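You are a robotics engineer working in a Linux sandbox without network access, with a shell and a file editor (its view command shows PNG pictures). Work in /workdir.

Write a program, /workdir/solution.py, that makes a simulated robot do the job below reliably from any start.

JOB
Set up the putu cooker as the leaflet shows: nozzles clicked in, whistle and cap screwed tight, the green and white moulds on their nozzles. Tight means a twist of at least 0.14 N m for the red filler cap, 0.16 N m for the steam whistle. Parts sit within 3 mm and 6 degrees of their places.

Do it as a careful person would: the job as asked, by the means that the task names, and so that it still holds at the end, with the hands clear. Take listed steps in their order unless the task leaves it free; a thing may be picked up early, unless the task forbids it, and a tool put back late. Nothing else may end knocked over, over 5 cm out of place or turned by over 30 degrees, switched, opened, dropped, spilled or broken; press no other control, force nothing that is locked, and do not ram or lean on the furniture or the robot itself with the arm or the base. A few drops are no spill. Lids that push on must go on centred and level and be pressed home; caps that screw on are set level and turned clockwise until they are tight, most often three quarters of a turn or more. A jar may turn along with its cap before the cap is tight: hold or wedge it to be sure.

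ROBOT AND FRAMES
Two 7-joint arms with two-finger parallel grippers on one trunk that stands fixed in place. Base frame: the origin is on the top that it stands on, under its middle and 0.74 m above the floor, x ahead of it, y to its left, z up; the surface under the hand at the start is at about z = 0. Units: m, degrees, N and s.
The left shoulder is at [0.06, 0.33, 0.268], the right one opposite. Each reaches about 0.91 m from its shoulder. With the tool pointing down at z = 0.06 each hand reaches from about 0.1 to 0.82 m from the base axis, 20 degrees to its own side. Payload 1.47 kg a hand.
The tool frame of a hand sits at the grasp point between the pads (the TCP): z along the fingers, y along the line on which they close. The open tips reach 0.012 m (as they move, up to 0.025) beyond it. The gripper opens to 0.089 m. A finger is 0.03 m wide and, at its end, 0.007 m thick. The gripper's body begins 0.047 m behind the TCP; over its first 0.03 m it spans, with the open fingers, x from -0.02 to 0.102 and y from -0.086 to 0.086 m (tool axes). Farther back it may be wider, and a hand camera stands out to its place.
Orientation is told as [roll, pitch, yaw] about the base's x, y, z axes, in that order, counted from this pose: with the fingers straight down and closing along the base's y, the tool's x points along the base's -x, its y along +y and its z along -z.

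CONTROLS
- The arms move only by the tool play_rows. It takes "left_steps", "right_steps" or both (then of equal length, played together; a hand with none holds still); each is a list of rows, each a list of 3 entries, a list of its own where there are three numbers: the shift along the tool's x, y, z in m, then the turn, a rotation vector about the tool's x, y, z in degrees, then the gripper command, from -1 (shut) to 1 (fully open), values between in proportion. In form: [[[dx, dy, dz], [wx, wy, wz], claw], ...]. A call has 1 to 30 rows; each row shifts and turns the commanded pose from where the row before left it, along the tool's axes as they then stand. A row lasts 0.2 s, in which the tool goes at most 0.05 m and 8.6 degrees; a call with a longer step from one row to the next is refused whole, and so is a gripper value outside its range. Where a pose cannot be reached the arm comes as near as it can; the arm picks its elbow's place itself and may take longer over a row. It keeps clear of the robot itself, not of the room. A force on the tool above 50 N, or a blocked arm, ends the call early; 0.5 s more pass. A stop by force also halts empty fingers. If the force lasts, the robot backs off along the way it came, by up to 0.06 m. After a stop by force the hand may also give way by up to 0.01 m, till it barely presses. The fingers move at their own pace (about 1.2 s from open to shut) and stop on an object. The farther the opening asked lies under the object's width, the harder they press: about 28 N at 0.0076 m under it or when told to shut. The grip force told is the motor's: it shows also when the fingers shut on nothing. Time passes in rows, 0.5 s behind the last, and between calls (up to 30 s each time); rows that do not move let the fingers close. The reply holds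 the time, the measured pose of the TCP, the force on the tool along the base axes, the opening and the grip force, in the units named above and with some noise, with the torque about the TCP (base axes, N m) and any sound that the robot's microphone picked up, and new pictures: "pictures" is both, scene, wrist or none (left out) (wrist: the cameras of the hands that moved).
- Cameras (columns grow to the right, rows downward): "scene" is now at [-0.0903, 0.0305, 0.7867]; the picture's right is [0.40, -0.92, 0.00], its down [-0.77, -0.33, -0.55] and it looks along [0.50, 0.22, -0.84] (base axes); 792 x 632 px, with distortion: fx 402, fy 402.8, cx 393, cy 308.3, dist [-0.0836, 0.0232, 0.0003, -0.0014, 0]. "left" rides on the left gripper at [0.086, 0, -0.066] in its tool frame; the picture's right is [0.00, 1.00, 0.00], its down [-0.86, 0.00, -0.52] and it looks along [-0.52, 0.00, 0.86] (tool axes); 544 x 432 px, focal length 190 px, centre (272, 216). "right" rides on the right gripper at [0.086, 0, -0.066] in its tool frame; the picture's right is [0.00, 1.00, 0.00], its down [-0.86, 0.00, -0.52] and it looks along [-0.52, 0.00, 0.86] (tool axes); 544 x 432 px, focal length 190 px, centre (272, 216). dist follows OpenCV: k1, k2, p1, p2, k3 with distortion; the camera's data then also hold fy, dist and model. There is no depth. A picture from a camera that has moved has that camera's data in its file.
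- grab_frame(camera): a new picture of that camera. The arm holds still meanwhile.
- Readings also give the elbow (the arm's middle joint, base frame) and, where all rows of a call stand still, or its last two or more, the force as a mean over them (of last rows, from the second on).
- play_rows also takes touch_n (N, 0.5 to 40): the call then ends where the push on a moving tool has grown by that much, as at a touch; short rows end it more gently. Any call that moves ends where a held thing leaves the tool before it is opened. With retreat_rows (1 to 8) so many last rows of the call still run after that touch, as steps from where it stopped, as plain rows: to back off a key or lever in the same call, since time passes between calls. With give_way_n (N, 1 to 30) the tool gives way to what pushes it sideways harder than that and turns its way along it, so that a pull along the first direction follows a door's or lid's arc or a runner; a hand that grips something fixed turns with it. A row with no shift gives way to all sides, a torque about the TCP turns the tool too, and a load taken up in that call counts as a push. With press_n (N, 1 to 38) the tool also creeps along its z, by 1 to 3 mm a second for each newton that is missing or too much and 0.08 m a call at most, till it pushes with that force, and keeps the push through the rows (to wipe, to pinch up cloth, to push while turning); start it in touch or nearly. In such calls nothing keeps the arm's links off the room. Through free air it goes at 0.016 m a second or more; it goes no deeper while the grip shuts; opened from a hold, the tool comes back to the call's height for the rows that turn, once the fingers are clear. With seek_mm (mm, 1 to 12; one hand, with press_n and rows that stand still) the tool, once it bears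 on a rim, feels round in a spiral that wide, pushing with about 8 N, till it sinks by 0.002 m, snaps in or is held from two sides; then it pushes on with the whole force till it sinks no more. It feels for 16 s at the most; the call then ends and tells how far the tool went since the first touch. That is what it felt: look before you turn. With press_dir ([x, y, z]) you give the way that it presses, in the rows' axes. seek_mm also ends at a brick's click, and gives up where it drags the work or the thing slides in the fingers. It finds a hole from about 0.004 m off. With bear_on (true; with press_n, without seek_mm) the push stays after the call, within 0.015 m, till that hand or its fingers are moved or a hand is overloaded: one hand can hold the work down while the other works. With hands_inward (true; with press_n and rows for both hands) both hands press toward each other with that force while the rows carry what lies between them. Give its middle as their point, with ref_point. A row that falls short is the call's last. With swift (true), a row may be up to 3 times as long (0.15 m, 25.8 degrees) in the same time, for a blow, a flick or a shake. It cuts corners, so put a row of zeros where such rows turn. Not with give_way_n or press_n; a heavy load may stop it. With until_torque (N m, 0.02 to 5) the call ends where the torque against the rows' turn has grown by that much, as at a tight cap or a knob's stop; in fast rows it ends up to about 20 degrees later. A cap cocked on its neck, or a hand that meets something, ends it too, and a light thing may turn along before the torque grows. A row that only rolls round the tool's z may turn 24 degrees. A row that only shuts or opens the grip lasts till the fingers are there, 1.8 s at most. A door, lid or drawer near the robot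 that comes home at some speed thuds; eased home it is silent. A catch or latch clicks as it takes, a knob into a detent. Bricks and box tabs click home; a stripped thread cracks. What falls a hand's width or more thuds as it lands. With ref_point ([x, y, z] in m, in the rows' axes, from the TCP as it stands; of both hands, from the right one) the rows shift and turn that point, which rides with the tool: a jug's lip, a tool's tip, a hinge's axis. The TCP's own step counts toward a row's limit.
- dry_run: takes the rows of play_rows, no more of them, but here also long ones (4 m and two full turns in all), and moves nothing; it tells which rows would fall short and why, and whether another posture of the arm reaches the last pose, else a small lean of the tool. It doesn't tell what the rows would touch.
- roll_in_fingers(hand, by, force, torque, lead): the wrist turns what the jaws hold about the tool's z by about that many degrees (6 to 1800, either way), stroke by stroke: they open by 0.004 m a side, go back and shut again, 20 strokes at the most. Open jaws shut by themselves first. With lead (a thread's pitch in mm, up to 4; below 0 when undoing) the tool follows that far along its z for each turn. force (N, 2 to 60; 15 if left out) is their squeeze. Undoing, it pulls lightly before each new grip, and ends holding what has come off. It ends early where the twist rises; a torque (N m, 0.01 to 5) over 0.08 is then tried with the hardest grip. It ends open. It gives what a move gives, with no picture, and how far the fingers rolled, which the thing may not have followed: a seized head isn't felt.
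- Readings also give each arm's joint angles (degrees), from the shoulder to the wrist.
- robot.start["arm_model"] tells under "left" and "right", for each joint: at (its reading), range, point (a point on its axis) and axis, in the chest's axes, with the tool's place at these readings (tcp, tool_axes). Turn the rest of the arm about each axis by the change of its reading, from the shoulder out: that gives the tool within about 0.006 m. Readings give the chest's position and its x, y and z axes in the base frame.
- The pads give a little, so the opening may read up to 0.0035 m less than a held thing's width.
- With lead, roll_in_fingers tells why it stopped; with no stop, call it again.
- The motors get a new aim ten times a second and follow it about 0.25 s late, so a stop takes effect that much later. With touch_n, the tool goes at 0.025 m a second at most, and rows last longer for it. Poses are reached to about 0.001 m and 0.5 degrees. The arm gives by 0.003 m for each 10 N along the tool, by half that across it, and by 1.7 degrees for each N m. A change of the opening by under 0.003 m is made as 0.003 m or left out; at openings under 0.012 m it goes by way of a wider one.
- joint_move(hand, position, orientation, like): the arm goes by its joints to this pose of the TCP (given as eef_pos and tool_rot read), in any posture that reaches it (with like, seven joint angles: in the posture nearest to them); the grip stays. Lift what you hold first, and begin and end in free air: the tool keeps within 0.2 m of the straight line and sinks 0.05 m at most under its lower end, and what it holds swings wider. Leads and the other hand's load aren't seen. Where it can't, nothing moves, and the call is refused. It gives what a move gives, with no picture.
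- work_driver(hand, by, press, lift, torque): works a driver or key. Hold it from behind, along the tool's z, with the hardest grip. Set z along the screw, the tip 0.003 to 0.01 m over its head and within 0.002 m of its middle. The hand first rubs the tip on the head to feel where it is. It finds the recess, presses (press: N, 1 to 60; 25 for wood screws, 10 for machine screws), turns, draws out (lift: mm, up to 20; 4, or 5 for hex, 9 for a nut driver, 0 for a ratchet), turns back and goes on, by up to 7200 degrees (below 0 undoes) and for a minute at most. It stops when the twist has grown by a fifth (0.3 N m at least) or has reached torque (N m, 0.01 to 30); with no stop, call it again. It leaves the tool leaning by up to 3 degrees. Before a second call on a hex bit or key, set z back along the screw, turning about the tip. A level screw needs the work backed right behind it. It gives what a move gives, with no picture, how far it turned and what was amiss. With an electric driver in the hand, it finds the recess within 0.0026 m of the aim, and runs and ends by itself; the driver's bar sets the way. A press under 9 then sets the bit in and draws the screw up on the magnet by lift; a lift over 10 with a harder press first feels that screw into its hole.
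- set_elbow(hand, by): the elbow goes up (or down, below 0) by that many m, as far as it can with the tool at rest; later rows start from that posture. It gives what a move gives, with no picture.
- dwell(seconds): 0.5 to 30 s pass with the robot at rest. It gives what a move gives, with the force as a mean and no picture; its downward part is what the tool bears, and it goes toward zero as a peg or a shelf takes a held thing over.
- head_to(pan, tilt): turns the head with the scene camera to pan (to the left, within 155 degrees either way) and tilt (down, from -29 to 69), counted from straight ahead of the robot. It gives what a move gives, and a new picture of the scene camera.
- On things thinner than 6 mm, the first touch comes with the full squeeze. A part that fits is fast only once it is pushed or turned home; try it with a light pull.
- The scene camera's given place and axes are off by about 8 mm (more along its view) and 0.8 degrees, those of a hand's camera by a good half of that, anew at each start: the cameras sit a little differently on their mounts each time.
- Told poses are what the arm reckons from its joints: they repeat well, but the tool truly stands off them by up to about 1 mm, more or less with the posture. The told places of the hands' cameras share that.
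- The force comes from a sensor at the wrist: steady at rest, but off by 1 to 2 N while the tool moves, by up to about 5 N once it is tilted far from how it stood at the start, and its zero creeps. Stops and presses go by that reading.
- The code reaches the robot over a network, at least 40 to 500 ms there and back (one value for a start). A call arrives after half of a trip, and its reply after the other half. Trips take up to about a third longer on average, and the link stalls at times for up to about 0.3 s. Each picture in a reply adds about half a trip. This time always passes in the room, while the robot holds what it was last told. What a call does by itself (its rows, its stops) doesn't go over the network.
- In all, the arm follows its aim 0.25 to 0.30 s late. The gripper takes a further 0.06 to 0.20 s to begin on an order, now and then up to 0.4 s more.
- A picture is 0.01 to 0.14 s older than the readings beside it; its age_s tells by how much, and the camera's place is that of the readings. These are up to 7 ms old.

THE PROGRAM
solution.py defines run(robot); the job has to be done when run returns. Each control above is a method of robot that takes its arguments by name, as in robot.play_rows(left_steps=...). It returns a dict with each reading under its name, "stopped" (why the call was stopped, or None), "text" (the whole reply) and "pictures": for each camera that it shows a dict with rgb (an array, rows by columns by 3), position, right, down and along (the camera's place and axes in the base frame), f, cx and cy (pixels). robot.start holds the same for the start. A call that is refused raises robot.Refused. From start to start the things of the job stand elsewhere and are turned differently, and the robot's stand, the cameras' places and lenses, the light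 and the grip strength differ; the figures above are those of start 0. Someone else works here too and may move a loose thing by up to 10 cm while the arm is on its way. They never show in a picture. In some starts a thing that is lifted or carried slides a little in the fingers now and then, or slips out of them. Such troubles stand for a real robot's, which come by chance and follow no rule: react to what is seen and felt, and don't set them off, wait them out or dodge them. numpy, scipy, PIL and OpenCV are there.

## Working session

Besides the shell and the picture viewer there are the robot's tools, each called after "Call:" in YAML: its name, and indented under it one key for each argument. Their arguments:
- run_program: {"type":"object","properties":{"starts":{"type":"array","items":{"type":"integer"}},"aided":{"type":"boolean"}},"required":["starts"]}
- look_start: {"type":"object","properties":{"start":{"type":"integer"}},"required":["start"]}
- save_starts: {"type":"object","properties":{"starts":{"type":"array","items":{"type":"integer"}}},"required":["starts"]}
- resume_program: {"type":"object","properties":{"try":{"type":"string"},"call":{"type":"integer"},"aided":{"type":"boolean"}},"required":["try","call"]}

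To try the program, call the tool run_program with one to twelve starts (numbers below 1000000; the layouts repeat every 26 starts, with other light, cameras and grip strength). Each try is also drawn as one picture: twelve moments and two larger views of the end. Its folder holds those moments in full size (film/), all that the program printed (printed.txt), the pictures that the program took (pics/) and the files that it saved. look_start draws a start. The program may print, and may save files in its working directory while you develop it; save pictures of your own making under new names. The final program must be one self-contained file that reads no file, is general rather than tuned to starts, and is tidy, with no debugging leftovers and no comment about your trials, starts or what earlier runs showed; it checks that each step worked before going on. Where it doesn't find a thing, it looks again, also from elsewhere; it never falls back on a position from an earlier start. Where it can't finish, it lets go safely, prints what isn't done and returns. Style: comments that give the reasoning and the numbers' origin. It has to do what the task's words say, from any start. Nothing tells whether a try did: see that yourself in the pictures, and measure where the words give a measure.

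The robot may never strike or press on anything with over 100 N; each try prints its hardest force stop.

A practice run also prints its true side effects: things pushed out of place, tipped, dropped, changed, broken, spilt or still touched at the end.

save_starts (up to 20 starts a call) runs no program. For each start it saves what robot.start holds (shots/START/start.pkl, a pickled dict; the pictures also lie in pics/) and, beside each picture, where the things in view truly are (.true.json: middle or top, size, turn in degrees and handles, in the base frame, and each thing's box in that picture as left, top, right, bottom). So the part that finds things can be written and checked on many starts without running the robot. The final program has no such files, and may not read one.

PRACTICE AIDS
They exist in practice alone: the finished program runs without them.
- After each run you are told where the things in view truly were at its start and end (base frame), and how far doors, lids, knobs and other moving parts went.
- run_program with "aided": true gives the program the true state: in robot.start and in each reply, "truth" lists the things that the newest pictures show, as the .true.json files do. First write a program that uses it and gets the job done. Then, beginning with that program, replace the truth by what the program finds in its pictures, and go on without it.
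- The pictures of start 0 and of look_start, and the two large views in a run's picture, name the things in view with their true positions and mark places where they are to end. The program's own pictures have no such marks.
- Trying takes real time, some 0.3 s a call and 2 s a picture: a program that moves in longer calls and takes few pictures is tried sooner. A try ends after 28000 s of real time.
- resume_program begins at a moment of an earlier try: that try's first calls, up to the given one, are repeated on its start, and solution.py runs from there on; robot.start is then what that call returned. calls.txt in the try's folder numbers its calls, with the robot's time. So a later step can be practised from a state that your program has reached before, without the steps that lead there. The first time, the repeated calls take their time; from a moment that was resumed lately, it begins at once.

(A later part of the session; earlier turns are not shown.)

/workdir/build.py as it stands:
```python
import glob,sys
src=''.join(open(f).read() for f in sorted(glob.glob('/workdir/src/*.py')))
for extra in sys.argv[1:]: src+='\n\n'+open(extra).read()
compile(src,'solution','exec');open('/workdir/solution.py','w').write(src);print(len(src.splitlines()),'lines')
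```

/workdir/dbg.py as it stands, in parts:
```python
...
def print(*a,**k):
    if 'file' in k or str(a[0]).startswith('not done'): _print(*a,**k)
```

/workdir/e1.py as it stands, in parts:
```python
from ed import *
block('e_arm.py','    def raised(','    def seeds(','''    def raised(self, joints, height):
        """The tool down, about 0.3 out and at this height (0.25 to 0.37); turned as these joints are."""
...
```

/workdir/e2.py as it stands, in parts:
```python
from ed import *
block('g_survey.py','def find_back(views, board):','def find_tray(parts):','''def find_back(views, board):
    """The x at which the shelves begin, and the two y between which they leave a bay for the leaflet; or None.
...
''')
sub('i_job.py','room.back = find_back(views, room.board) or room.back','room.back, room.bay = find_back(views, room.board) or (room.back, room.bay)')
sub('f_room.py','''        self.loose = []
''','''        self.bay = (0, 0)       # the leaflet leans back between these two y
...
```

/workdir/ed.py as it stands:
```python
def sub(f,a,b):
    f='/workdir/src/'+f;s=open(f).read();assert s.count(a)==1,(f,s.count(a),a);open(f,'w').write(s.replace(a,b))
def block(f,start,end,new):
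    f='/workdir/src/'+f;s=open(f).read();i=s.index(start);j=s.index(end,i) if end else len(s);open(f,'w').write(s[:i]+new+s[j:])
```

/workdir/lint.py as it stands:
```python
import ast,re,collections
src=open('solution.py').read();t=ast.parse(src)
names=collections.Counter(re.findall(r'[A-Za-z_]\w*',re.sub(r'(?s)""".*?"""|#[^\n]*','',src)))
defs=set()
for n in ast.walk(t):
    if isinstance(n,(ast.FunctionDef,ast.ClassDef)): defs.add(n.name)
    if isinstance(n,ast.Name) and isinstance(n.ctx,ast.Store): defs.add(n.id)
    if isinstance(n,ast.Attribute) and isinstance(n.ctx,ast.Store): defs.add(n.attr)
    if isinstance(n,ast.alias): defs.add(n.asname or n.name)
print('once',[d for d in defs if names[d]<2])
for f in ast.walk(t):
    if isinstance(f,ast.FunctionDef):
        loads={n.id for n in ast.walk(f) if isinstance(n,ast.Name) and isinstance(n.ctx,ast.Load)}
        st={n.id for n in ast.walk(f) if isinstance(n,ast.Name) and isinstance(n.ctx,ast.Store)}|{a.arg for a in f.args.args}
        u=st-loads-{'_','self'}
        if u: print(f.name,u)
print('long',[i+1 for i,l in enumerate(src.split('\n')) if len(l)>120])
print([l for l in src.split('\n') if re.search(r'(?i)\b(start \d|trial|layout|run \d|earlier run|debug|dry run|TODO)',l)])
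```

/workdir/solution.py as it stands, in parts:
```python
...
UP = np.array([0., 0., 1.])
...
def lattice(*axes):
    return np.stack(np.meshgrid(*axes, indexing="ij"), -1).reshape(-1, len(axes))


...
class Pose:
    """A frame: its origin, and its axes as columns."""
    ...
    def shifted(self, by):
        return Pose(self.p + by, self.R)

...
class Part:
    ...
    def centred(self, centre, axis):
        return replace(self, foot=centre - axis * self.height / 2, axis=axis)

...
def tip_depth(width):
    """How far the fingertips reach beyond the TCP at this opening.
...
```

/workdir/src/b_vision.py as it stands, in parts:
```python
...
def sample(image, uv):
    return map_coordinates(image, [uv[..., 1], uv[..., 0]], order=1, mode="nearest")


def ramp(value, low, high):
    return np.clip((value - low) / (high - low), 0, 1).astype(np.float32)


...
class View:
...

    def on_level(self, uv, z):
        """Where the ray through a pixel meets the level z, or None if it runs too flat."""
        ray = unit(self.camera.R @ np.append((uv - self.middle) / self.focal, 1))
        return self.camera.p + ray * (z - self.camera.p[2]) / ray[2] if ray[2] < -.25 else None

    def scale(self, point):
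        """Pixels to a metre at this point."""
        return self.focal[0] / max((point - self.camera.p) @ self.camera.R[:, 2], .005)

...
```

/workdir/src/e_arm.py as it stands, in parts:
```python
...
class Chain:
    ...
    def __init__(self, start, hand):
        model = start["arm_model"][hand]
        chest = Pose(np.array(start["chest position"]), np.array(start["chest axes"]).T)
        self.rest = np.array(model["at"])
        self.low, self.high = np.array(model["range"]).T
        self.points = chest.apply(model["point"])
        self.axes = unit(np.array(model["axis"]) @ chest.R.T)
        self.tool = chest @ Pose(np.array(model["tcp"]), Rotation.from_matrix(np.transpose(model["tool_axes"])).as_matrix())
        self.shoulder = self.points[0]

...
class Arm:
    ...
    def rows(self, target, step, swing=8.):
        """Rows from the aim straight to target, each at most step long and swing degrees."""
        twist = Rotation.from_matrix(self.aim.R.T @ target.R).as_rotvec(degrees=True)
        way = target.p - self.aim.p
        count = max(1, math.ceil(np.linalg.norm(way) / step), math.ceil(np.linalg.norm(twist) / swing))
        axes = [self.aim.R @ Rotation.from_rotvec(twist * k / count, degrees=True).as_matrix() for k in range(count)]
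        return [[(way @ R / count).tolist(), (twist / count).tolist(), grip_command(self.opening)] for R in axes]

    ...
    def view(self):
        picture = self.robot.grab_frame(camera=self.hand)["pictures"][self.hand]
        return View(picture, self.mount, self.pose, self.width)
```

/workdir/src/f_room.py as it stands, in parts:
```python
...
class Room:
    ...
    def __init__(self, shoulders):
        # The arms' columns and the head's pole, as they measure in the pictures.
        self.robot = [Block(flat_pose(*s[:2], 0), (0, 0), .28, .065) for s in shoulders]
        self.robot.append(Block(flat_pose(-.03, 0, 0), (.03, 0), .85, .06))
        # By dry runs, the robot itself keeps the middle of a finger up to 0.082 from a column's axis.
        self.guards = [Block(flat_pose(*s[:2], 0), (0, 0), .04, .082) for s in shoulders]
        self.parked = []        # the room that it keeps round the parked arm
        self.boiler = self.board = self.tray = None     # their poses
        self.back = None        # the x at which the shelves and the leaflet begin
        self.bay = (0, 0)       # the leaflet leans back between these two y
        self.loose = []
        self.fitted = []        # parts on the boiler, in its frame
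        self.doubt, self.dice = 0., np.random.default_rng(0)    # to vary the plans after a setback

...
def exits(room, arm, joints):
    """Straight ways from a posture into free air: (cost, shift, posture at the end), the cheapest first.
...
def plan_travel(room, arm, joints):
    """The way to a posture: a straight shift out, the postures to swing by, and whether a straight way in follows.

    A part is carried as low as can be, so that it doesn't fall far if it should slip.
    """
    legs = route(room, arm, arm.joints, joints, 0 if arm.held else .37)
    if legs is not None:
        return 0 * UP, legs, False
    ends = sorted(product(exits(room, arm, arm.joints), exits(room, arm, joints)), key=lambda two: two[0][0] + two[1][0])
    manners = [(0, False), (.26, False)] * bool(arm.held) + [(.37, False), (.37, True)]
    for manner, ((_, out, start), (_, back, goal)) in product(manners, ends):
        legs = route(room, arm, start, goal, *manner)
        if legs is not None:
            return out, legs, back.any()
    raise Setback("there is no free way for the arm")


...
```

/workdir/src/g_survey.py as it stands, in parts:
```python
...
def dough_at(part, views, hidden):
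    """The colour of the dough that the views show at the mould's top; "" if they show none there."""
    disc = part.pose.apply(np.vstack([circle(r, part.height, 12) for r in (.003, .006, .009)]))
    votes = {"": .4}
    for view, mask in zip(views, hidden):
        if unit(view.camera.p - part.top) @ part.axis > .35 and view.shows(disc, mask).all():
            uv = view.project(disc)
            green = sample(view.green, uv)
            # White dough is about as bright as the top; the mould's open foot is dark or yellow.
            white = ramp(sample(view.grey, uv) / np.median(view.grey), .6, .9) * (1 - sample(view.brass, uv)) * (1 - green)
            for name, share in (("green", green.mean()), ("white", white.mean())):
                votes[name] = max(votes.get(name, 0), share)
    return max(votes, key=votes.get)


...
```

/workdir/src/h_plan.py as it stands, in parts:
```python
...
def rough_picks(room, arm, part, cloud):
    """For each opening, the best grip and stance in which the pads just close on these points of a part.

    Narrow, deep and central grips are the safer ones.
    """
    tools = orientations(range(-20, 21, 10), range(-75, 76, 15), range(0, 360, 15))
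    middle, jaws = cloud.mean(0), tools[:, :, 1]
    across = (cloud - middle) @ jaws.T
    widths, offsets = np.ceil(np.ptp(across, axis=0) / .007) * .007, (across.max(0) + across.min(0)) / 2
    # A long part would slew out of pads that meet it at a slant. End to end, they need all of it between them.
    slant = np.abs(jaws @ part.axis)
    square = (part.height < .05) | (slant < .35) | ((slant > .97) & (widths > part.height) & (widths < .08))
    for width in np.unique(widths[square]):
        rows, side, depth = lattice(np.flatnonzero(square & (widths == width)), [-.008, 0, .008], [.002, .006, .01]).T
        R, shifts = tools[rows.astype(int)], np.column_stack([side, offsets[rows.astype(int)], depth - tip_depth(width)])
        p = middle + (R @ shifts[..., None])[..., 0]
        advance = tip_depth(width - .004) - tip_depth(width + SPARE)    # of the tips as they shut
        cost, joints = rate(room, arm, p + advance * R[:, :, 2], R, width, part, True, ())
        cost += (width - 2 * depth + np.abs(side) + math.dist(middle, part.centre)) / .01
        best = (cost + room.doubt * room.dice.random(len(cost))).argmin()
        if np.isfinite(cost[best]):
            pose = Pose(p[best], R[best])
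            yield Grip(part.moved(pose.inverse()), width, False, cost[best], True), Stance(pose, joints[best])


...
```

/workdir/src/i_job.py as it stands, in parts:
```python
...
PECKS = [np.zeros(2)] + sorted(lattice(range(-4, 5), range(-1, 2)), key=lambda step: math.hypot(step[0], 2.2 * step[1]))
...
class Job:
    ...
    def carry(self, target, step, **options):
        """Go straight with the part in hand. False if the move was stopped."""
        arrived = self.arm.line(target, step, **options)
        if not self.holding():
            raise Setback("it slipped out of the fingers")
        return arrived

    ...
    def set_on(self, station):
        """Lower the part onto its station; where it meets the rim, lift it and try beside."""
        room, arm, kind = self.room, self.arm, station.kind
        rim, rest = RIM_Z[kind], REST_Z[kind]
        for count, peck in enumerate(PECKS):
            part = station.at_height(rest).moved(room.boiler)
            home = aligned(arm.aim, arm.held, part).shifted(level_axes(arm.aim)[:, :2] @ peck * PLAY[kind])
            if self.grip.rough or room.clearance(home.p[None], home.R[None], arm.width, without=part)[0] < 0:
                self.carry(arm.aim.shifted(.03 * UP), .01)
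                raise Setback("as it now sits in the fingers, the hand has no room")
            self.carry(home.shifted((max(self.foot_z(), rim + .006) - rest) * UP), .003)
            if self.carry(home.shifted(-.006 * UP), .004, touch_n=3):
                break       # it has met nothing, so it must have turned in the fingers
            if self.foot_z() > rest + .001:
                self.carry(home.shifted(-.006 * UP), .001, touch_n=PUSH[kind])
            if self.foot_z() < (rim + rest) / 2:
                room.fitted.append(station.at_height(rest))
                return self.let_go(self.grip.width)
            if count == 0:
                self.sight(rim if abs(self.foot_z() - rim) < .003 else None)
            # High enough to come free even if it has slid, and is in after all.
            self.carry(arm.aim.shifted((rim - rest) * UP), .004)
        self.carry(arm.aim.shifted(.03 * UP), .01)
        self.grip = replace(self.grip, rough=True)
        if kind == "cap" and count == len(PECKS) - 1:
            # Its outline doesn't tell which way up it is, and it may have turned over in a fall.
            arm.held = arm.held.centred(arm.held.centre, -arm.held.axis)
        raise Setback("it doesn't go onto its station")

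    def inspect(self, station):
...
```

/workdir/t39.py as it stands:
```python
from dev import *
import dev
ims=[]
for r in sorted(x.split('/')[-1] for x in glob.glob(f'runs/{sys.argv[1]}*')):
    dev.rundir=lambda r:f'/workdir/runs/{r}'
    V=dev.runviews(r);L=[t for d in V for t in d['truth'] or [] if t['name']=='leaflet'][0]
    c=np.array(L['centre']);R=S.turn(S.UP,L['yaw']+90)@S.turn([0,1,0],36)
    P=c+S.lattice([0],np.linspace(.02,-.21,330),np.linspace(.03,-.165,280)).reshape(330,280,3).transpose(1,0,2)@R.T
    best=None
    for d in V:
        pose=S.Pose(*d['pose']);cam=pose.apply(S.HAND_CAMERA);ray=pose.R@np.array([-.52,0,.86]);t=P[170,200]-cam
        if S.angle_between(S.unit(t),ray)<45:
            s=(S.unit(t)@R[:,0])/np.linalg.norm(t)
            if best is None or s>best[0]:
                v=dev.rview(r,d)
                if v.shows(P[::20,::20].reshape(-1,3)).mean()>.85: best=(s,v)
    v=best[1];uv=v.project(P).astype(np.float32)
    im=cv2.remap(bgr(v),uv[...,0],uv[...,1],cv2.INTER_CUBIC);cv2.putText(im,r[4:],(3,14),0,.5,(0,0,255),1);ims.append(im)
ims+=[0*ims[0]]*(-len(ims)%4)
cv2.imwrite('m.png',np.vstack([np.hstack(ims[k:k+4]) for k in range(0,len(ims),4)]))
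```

```bash
cd /workdir && python3 - <<'E'
from ed import *
block('b_vision.py','    def on_level(self, uv, z):','    def scale(self, point):','')
sub('e_arm.py','''        self.tool = chest @ Pose(np.array(model["tcp"]), Rotation.from_matrix(np.transpose(model["tool_axes"])).as_matrix())
''','''        tool_axes = Rotation.from_matrix(np.transpose(model["tool_axes"])).as_matrix()
        self.tool = chest @ Pose(np.array(model["tcp"]), tool_axes)
''')
sub('f_room.py','''    ends = sorted(product(exits(room, arm, arm.joints), exits(room, arm, joints)), key=lambda two: two[0][0] + two[1][0])
''','''    ends = sorted(product(exits(room, arm, arm.joints), exits(room, arm, joints)),
                  key=lambda pair: pair[0][0] + pair[1][0])
''')
sub('g_survey.py','''            white = ramp(sample(view.grey, uv) / np.median(view.grey), .6, .9) * (1 - sample(view.brass, uv)) * (1 - green)
''','''            bright = ramp(sample(view.grey, uv) / np.median(view.grey), .6, .9)
            white = bright * (1 - sample(view.brass, uv)) * (1 - green)
''')
sub('h_plan.py','''        rows, side, depth = lattice(np.flatnonzero(square & (widths == width)), [-.008, 0, .008], [.002, .006, .01]).T
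        R, shifts = tools[rows.astype(int)], np.column_stack([side, offsets[rows.astype(int)], depth - tip_depth(width)])
''','''        rows, side, depth = lattice(np.flatnonzero(square & (widths == width)), [-.008, 0, .008], [.002, .006, .01]).T
        R, shifts = tools[rows.astype(int)], np.column_stack([side, offsets[rows.astype(int)], depth])
        shifts[:, 2] -= tip_depth(width)
''')
sub('f_room.py',"# By dry runs, the robot itself keeps the middle of a finger up to 0.082 from a column's axis.","# The robot itself keeps the middle of a finger up to 0.082 from a column's axis, as dry_run tells.")
sub('i_job.py','''            self.carry(arm.aim.shifted((rim - rest) * UP), .004)
        self.carry(arm.aim.shifted(.03 * UP), .01)
        self.grip = replace(self.grip, rough=True)
        if kind == "cap" and count == len(PECKS) - 1:
            # Its outline doesn't tell which way up it is, and it may have turned over in a fall.
            arm.held = arm.held.centred(arm.held.centre, -arm.held.axis)
''','''            self.carry(arm.aim.shifted((rim - rest) * UP), .004)
        else:
            if kind == "cap":
                # Its outline doesn't tell which way up it is, and it may have turned over in a fall.
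                arm.held = arm.held.centred(arm.held.centre, -arm.held.axis)
        self.carry(arm.aim.shifted(.03 * UP), .01)
        self.grip = replace(self.grip, rough=True)
''')
E
python3 build.py && python3 lint.py && sed -n '/def set_on/,/def inspect/p' solution.py
```

```text
2164 lines
once ['run', '__matmul__']
fitting_options {'cost'}
long []
[]
    def set_on(self, station):
        """Lower the part onto its station; where it meets the rim, lift it and try beside."""
        room, arm, kind = self.room, self.arm, station.kind
        rim, rest = RIM_Z[kind], REST_Z[kind]
        for count, peck in enumerate(PECKS):
            part = station.at_height(rest).moved(room.boiler)
            home = aligned(arm.aim, arm.held, part).shifted(level_axes(arm.aim)[:, :2] @ peck * PLAY[kind])
            if self.grip.rough or room.clearance(home.p[None], home.R[None], arm.width, without=part)[0] < 0:
                self.carry(arm.aim.shifted(.03 * UP), .01)
                raise Setback("as it now sits in the fingers, the hand has no room")
            self.carry(home.shifted((max(self.foot_z(), rim + .006) - rest) * UP), .003)
            if self.carry(home.shifted(-.006 * UP), .004, touch_n=3):
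                break       # it has met nothing, so it must have turned in the fingers
            if self.foot_z() > rest + .001:
                self.carry(home.shifted(-.006 * UP), .001, touch_n=PUSH[kind])
            if self.foot_z() < (rim + rest) / 2:
                room.fitted.append(station.at_height(rest))
                return self.let_go(self.grip.width)
            if count == 0:
                self.sight(rim if abs(self.foot_z() - rim) < .003 else None)
            # High enough to come free even if it has slid, and is in after all.
            self.carry(arm.aim.shifted((rim - rest) * UP), .004)
        else:
            if kind == "cap":
                # Its outline doesn't tell which way up it is, and it may have turned over in a fall.
                arm.held = arm.held.centred(arm.held.centre, -arm.held.axis)
        self.carry(arm.aim.shifted(.03 * UP), .01)
        self.grip = replace(self.grip, rough=True)
        raise Setback("it doesn't go onto its station")

    def inspect(self, station):
```

```bash
cd /workdir && cp solution.py clean_ctx7.py && python3 build.py dbg.py
```

```text
2275 lines
```

Call:
run_program:
  starts: [27,28,31,33,35,37,38,39]
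  aided: true

```text
start 27: the program ran to its end; ended at 1287 s after 579 calls; force stops 0; side effects: none; picture: runs/034_start27/film.png
truly, at the start (base frame, m): putu boiler middle [0.349, 0.036, 0.052], turned -91.0 degrees; bamboo mould of green dough middle [0.387, -0.198, 0.042], turned -88.0 degrees; bamboo mould of white dough middle [0.467, -0.195, 0.042], turned -88.0 degrees; bamboo mould of white dough middle [0.47, -0.275, 0.042], turned -88.0 degrees; bamboo mould of green dough middle [0.39, -0.278, 0.042], turned -88.0 degrees; steam nozzle middle [0.32, 0.341, 0.027], turned -130.0 degrees; steam nozzle middle [0.485, 0.28, 0.029], turned -37.0 degrees; steam nozzle middle [0.268, 0.229, 0.029], turned -138.0 degrees; steam nozzle middle [0.313, 0.474, 0.017], turned -107.0 degrees; red filler cap middle [0.378, 0.228, 0.019], turned 22.0 degrees; steam whistle middle [0.378, 0.456, 0.017], turned 67.0 degrees; packed snack box middle [0.651, 0.3, 0.229], turned -90.0 degrees; nozzle board middle [0.348, 0.326, 0.012], turned -95.0 degrees; packed snack box middle [0.661, 0.298, 0.174], turned -92.0 degrees; leaflet middle [0.643, -0.078, 0.133], turned -88.0 degrees; packed snack box middle [0.655, 0.496, 0.174], turned -87.0 degrees
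truly, at the end (base frame, m): putu boiler middle [0.349, 0.037, 0.052], turned -92.0 degrees; bamboo mould of green dough middle [0.39, 0.036, 0.14], turned 150.0 degrees; bamboo mould of white dough middle [0.393, 0.108, 0.14], turned -8.0 degrees; bamboo mould of white dough middle [0.31, 0.038, 0.14], turned 62.0 degrees; bamboo mould of green dough middle [0.313, 0.111, 0.14], turned 51.0 degrees; steam nozzle middle [0.312, 0.11, 0.106], turned -93.0 degrees; steam nozzle middle [0.389, 0.035, 0.106], turned -67.0 degrees; steam nozzle middle [0.392, 0.107, 0.106], turned 26.0 degrees; steam nozzle middle [0.309, 0.038, 0.106], turned 50.0 degrees; red filler cap middle [0.305, -0.034, 0.094], turned 165.0 degrees; steam whistle middle [0.392, -0.037, 0.121], turned 121.0 degrees; red checked towel middle [0.101, -0.632, 0.023], its own corners [[0.197, -0.578, 0.01], [0.129, -0.656, 0.001], [0.009, -0.72, 0.001], [0.134, -0.578, 0.02]], 20% lying open

start 28: the program ran to its end; ended at 1535 s after 673 calls; force stops 0; side effects: none; picture: runs/034_start28/film.png
truly, at the start (base frame, m): putu boiler middle [0.344, 0.082, 0.052], turned -93.0 degrees; bamboo mould of green dough middle [0.383, -0.127, 0.042], turned -91.0 degrees; bamboo mould of white dough middle [0.463, -0.129, 0.042], turned -91.0 degrees; bamboo mould of white dough middle [0.461, -0.209, 0.042], turned -91.0 degrees; bamboo mould of green dough middle [0.381, -0.207, 0.042], turned -91.0 degrees; steam nozzle middle [0.336, 0.276, 0.029], turned 94.0 degrees; steam nozzle middle [0.237, 0.369, 0.029], turned 165.0 degrees; steam nozzle middle [0.203, 0.258, 0.029], turned 65.0 degrees; red filler cap middle [0.486, 0.438, 0.017], turned -71.0 degrees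; steam whistle middle [0.455, 0.26, 0.021], turned -35.0 degrees; packed snack box middle [0.651, 0.35, 0.229], turned -90.0 degrees; packed snack box middle [0.655, 0.546, 0.174], turned -87.0 degrees; leaflet middle [0.642, -0.075, 0.133], turned -94.0 degrees; packed snack box middle [0.661, 0.348, 0.174], turned -92.0 degrees; nozzle board middle [0.335, 0.375, 0.012], turned -90.0 degrees; packed snack box middle [0.66, 0.404, 0.028], turned -92.0 degrees
truly, at the end (base frame, m): putu boiler middle [0.344, 0.081, 0.052], turned -93.0 degrees; bamboo mould of green dough middle [0.384, 0.079, 0.14], turned -121.0 degrees; bamboo mould of white dough middle [0.388, 0.151, 0.14], turned -61.0 degrees; bamboo mould of white dough middle [0.304, 0.084, 0.14], turned 44.0 degrees; bamboo mould of green dough middle [0.308, 0.155, 0.14], turned 44.0 degrees; steam nozzle middle [0.388, 0.151, 0.106], turned -131.0 degrees; steam nozzle middle [0.308, 0.156, 0.106], turned 60.0 degrees; steam nozzle middle [0.384, 0.079, 0.106], turned 170.0 degrees; steam nozzle middle [0.304, 0.084, 0.106], turned 17.0 degrees; red filler cap middle [0.298, 0.012, 0.094], turned 45.0 degrees; steam whistle middle [0.385, 0.007, 0.121], turned 57.0 degrees; red checked towel middle [0.101, -0.582, 0.023], its own corners [[0.197, -0.528, 0.01], [0.129, -0.606, 0.001], [0.009, -0.67, 0.001], [0.134, -0.528, 0.02]], 20% lying open

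start 31: the program ran to its end; ended at 1263 s after 655 calls; force stops 0; side effects: none; picture: runs/034_start31/film.png
truly, at the start (base frame, m): putu boiler middle [0.341, 0.04, 0.052], turned -22.0 degrees; bamboo mould of green dough middle [0.398, -0.163, 0.042], turned -93.0 degrees; bamboo mould of white dough middle [0.478, -0.167, 0.042], turned -93.0 degrees; bamboo mould of white dough middle [0.474, -0.247, 0.042], turned -93.0 degrees; bamboo mould of green dough middle [0.394, -0.243, 0.042], turned -93.0 degrees; steam nozzle middle [0.278, 0.262, 0.029], turned 42.0 degrees; steam nozzle middle [0.347, 0.22, 0.029], turned -101.0 degrees; steam nozzle middle [0.429, 0.437, 0.029], turned -111.0 degrees; steam nozzle middle [0.374, 0.302, 0.029], turned -172.0 degrees; red filler cap middle [0.46, 0.357, 0.019], turned 43.0 degrees; steam whistle middle [0.183, 0.339, 0.019], turned -179.0 degrees; packed snack box middle [0.651, 0.3, 0.229], turned -90.0 degrees; packed snack box middle [0.661, 0.298, 0.174], turned -92.0 degrees; nozzle board middle [0.324, 0.321, 0.012], turned -93.0 degrees; mould tray middle [0.436, -0.205, 0.007], turned -93.0 degrees; leaflet middle [0.646, -0.122, 0.133], turned -90.0 degrees
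truly, at the end (base frame, m): putu boiler middle [0.341, 0.041, 0.052], turned -22.0 degrees; bamboo mould of green dough middle [0.355, 0.078, 0.14], turned -136.0 degrees; bamboo mould of white dough middle [0.288, 0.105, 0.14], turned 12.0 degrees; bamboo mould of white dough middle [0.326, 0.003, 0.14], turned 117.0 degrees; bamboo mould of green dough middle [0.258, 0.031, 0.14], turned 115.0 degrees; steam nozzle middle [0.356, 0.078, 0.106], turned 88.0 degrees; steam nozzle middle [0.289, 0.104, 0.106], turned 117.0 degrees; steam nozzle middle [0.326, 0.003, 0.106], turned 156.0 degrees; steam nozzle middle [0.259, 0.03, 0.106], turned -7.0 degrees; red filler cap middle [0.393, -0.025, 0.094], turned 144.0 degrees; steam whistle middle [0.425, 0.056, 0.121], turned 93.0 degrees; red checked towel middle [0.101, -0.632, 0.023], its own corners [[0.197, -0.578, 0.01], [0.129, -0.656, 0.001], [0.009, -0.72, 0.001], [0.134, -0.578, 0.02]], 20% lying open

start 33: the program ran to its end; ended at 1178 s after 593 calls; force stops 0; side effects: none; picture: runs/034_start33/film.png
truly, at the start (base frame, m): putu boiler middle [0.368, 0.095, 0.052], turned -85.0 degrees; bamboo mould of green dough middle [0.383, -0.133, 0.042], turned -83.0 degrees; bamboo mould of white dough middle [0.462, -0.124, 0.042], turned -83.0 degrees; bamboo mould of white dough middle [0.472, -0.203, 0.042], turned -83.0 degrees; bamboo mould of green dough middle [0.393, -0.213, 0.042], turned -83.0 degrees; steam nozzle middle [0.299, 0.3, 0.029], turned -113.0 degrees; steam nozzle middle [0.238, 0.254, 0.029], turned -93.0 degrees; steam nozzle middle [0.184, 0.425, 0.019], turned -125.0 degrees; steam nozzle middle [0.317, 0.499, 0.029], turned 53.0 degrees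; red filler cap middle [0.419, 0.474, 0.019], turned 92.0 degrees; steam whistle middle [0.434, 0.283, 0.021], turned 126.0 degrees; leaflet middle [0.642, 0.001, 0.133], turned -89.0 degrees; packed snack box middle [0.651, 0.35, 0.229], turned -90.0 degrees; mould tray middle [0.428, -0.168, 0.007], turned -83.0 degrees; nozzle board middle [0.335, 0.375, 0.012], turned -90.0 degrees; packed snack box middle [0.661, 0.348, 0.174], turned -92.0 degrees
truly, at the end (base frame, m): putu boiler middle [0.367, 0.095, 0.052], turned -86.0 degrees; bamboo mould of green dough middle [0.408, 0.098, 0.14], turned -113.0 degrees; bamboo mould of white dough middle [0.402, 0.169, 0.14], turned 7.0 degrees; bamboo mould of white dough middle [0.328, 0.092, 0.14], turned 143.0 degrees; bamboo mould of green dough middle [0.322, 0.164, 0.14], turned 52.0 degrees; steam nozzle middle [0.407, 0.098, 0.106], turned 51.0 degrees; steam nozzle middle [0.402, 0.17, 0.106], turned 42.0 degrees; steam nozzle middle [0.322, 0.164, 0.106], turned 11.0 degrees; steam nozzle middle [0.328, 0.092, 0.106], turned -128.0 degrees; red filler cap middle [0.331, 0.02, 0.094], turned -132.0 degrees; steam whistle middle [0.418, 0.027, 0.121], turned -127.0 degrees; red checked towel middle [0.101, -0.581, 0.023], its own corners [[0.197, -0.528, 0.01], [0.129, -0.606, 0.001], [0.009, -0.67, 0.001], [0.134, -0.528, 0.02]], 20% lying open

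start 35: the program ran to its end; ended at 1234 s after 574 calls; force stops 0; side effects: none; picture: runs/034_start35/film.png
truly, at the start (base frame, m): putu boiler middle [0.361, 0.138, 0.052], turned -90.0 degrees; bamboo mould of green dough middle [0.402, -0.079, 0.042], turned -93.0 degrees; bamboo mould of white dough middle [0.482, -0.082, 0.042], turned -93.0 degrees; bamboo mould of white dough middle [0.478, -0.162, 0.042], turned -93.0 degrees; bamboo mould of green dough middle [0.398, -0.159, 0.042], turned -93.0 degrees; steam nozzle middle [0.442, 0.372, 0.029], turned -70.0 degrees; steam nozzle middle [0.464, 0.472, 0.019], turned -115.0 degrees; steam nozzle middle [0.433, 0.56, 0.029], turned 15.0 degrees; steam nozzle middle [0.185, 0.349, 0.029], turned 49.0 degrees; red filler cap middle [0.279, 0.332, 0.019], turned -79.0 degrees; steam whistle middle [0.17, 0.461, 0.018], turned 129.0 degrees; packed snack box middle [0.651, 0.4, 0.229], turned -90.0 degrees; packed snack box middle [0.654, 0.596, 0.174], turned -87.0 degrees; packed snack box middle [0.661, 0.398, 0.174], turned -92.0 degrees; nozzle board middle [0.314, 0.45, 0.012], turned -90.0 degrees; mould tray middle [0.44, -0.121, 0.007], turned -93.0 degrees
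truly, at the end (base frame, m): putu boiler middle [0.361, 0.138, 0.052], turned -90.0 degrees; bamboo mould of green dough middle [0.401, 0.138, 0.141], turned -123.0 degrees; bamboo mould of white dough middle [0.4, 0.209, 0.141], turned -3.0 degrees; bamboo mould of white dough middle [0.321, 0.137, 0.14], turned 132.0 degrees; bamboo mould of green dough middle [0.321, 0.21, 0.14], turned 42.0 degrees; steam nozzle middle [0.401, 0.21, 0.106], turned -23.0 degrees; steam nozzle middle [0.321, 0.21, 0.106], turned 6.0 degrees; steam nozzle middle [0.321, 0.138, 0.106], turned -166.0 degrees; steam nozzle middle [0.401, 0.138, 0.106], turned 3.0 degrees; red filler cap middle [0.319, 0.066, 0.094], turned 74.0 degrees; steam whistle middle [0.406, 0.066, 0.121], turned -65.0 degrees; red checked towel middle [0.101, -0.531, 0.023], its own corners [[0.197, -0.478, 0.01], [0.129, -0.556, 0.001], [0.009, -0.62, 0.001], [0.134, -0.478, 0.02]], 20% lying open

start 37: the program ran to its end; ended at 1248 s after 569 calls; force stops 0; side effects: none; picture: runs/034_start37/film.png
truly, at the start (base frame, m): putu boiler middle [0.355, 0.138, 0.052], turned -93.0 degrees; bamboo mould of green dough middle [0.374, -0.104, 0.042], turned -75.0 degrees; bamboo mould of white dough middle [0.451, -0.083, 0.042], turned -75.0 degrees; bamboo mould of white dough middle [0.472, -0.161, 0.042], turned -75.0 degrees; bamboo mould of green dough middle [0.394, -0.181, 0.042], turned -75.0 degrees; steam nozzle middle [0.358, 0.536, 0.029], turned 153.0 degrees; steam nozzle middle [0.235, 0.564, 0.019], turned -103.0 degrees; steam nozzle middle [0.278, 0.481, 0.029], turned -69.0 degrees; steam nozzle middle [0.235, 0.334, 0.029], turned 147.0 degrees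; red filler cap middle [0.441, 0.32, 0.019], turned -16.0 degrees; steam whistle middle [0.436, 0.386, 0.021], turned -123.0 degrees; mould tray middle [0.423, -0.132, 0.007], turned -75.0 degrees; leaflet middle [0.655, -0.03, 0.133], turned -90.0 degrees
truly, at the end (base frame, m): putu boiler middle [0.355, 0.138, 0.052], turned -93.0 degrees; bamboo mould of green dough middle [0.396, 0.135, 0.14], turned 150.0 degrees; bamboo mould of white dough middle [0.4, 0.207, 0.14], turned 15.0 degrees; bamboo mould of white dough middle [0.316, 0.141, 0.14], turned 60.0 degrees; bamboo mould of green dough middle [0.319, 0.212, 0.14], turned 60.0 degrees; steam nozzle middle [0.319, 0.212, 0.106], turned -85.0 degrees; steam nozzle middle [0.315, 0.14, 0.106], turned 76.0 degrees; steam nozzle middle [0.395, 0.136, 0.106], turned -128.0 degrees; steam nozzle middle [0.399, 0.208, 0.106], turned 26.0 degrees; red filler cap middle [0.309, 0.068, 0.094], turned 121.0 degrees; steam whistle middle [0.396, 0.063, 0.121], turned -52.0 degrees; red checked towel middle [0.101, -0.532, 0.023], its own corners [[0.197, -0.478, 0.01], [0.129, -0.556, 0.001], [0.009, -0.62, 0.001], [0.134, -0.478, 0.02]], 20% lying open

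start 38: the program ran to its end; ended at 1461 s after 647 calls; force stops 0; side effects: none; picture: runs/034_start38/film.png
truly, at the start (base frame, m): putu boiler middle [0.39, 0.049, 0.052], turned -90.0 degrees; bamboo mould of green dough middle [0.385, -0.178, 0.042], turned -93.0 degrees; bamboo mould of white dough middle [0.465, -0.182, 0.042], turned -93.0 degrees; bamboo mould of white dough middle [0.461, -0.262, 0.042], turned -93.0 degrees; bamboo mould of green dough middle [0.381, -0.258, 0.042], turned -93.0 degrees; steam nozzle middle [0.425, 0.366, 0.029], turned 14.0 degrees; steam nozzle middle [0.359, 0.239, 0.029], turned -8.0 degrees; steam nozzle middle [0.302, 0.32, 0.027], turned 33.0 degrees; steam nozzle middle [0.178, 0.419, 0.019], turned 49.0 degrees; red filler cap middle [0.498, 0.276, 0.017], turned 56.0 degrees; steam whistle middle [0.375, 0.304, 0.021], turned -97.0 degrees; mould tray middle [0.423, -0.22, 0.007], turned -93.0 degrees; leaflet middle [0.655, -0.106, 0.133], turned -90.0 degrees; packed snack box middle [0.659, 0.685, 0.229], turned -87.0 degrees; packed snack box middle [0.659, 0.688, 0.174], turned -88.0 degrees; packed snack box middle [0.655, 0.496, 0.174], turned -87.0 degrees
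truly, at the end (base frame, m): putu boiler middle [0.389, 0.048, 0.052], turned -90.0 degrees; bamboo mould of green dough middle [0.43, 0.049, 0.14], turned 147.0 degrees; bamboo mould of white dough middle [0.43, 0.12, 0.14], turned -77.0 degrees; bamboo mould of white dough middle [0.349, 0.048, 0.14], turned 132.0 degrees; bamboo mould of green dough middle [0.35, 0.121, 0.14], turned 42.0 degrees; steam nozzle middle [0.349, 0.048, 0.106], turned -43.0 degrees; steam nozzle middle [0.429, 0.12, 0.106], turned 128.0 degrees; steam nozzle middle [0.429, 0.048, 0.106], turned 94.0 degrees; steam nozzle middle [0.349, 0.12, 0.106], turned -175.0 degrees; red filler cap middle [0.348, -0.024, 0.094], turned -162.0 degrees; steam whistle middle [0.435, -0.024, 0.121], turned -83.0 degrees; red checked towel middle [0.101, -0.632, 0.023], its own corners [[0.197, -0.578, 0.01], [0.129, -0.656, 0.001], [0.009, -0.72, 0.001], [0.134, -0.578, 0.02]], 20% lying open

start 39: the program ran to its end; ended at 1418 s after 575 calls; force stops 0; side effects: none; picture: runs/034_start39/film.png
truly, at the start (base frame, m): putu boiler middle [0.383, 0.048, 0.052], turned -89.0 degrees; bamboo mould of green dough middle [0.401, -0.18, 0.042], turned -94.0 degrees; bamboo mould of white dough middle [0.481, -0.186, 0.042], turned -94.0 degrees; bamboo mould of white dough middle [0.475, -0.266, 0.042], turned -94.0 degrees; bamboo mould of green dough middle [0.395, -0.26, 0.042], turned -94.0 degrees; steam nozzle middle [0.494, 0.272, 0.019], turned 105.0 degrees; steam nozzle middle [0.309, 0.454, 0.019], turned 102.0 degrees; steam nozzle middle [0.391, 0.361, 0.029], turned 100.0 degrees; steam nozzle middle [0.178, 0.317, 0.019], turned 102.0 degrees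; red filler cap middle [0.327, 0.244, 0.019], turned -39.0 degrees; steam whistle middle [0.206, 0.22, 0.021], turned 153.0 degrees; packed snack box middle [0.651, 0.3, 0.229], turned -90.0 degrees; packed snack box middle [0.655, 0.496, 0.174], turned -87.0 degrees; packed snack box middle [0.661, 0.298, 0.174], turned -92.0 degrees; leaflet middle [0.651, -0.12, 0.133], turned -90.0 degrees; nozzle board middle [0.335, 0.325, 0.012], turned -90.0 degrees
truly, at the end (base frame, m): putu boiler middle [0.383, 0.047, 0.052], turned -89.0 degrees; bamboo mould of green dough middle [0.424, 0.048, 0.14], turned 146.0 degrees; bamboo mould of white dough middle [0.422, 0.121, 0.14], turned -35.0 degrees; bamboo mould of white dough middle [0.344, 0.047, 0.14], turned 131.0 degrees; bamboo mould of green dough middle [0.342, 0.119, 0.14], turned 40.0 degrees; steam nozzle middle [0.422, 0.12, 0.106], turned 165.0 degrees; steam nozzle middle [0.343, 0.047, 0.106], turned 73.0 degrees; steam nozzle middle [0.423, 0.048, 0.106], turned -64.0 degrees; steam nozzle middle [0.342, 0.119, 0.106], turned 25.0 degrees; red filler cap middle [0.343, -0.025, 0.094], turned 98.0 degrees; steam whistle middle [0.43, -0.024, 0.121], turned -84.0 degrees; red checked towel middle [0.101, -0.632, 0.023], its own corners [[0.197, -0.578, 0.01], [0.129, -0.656, 0.001], [0.009, -0.72, 0.001], [0.134, -0.578, 0.02]], 20% lying open
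```

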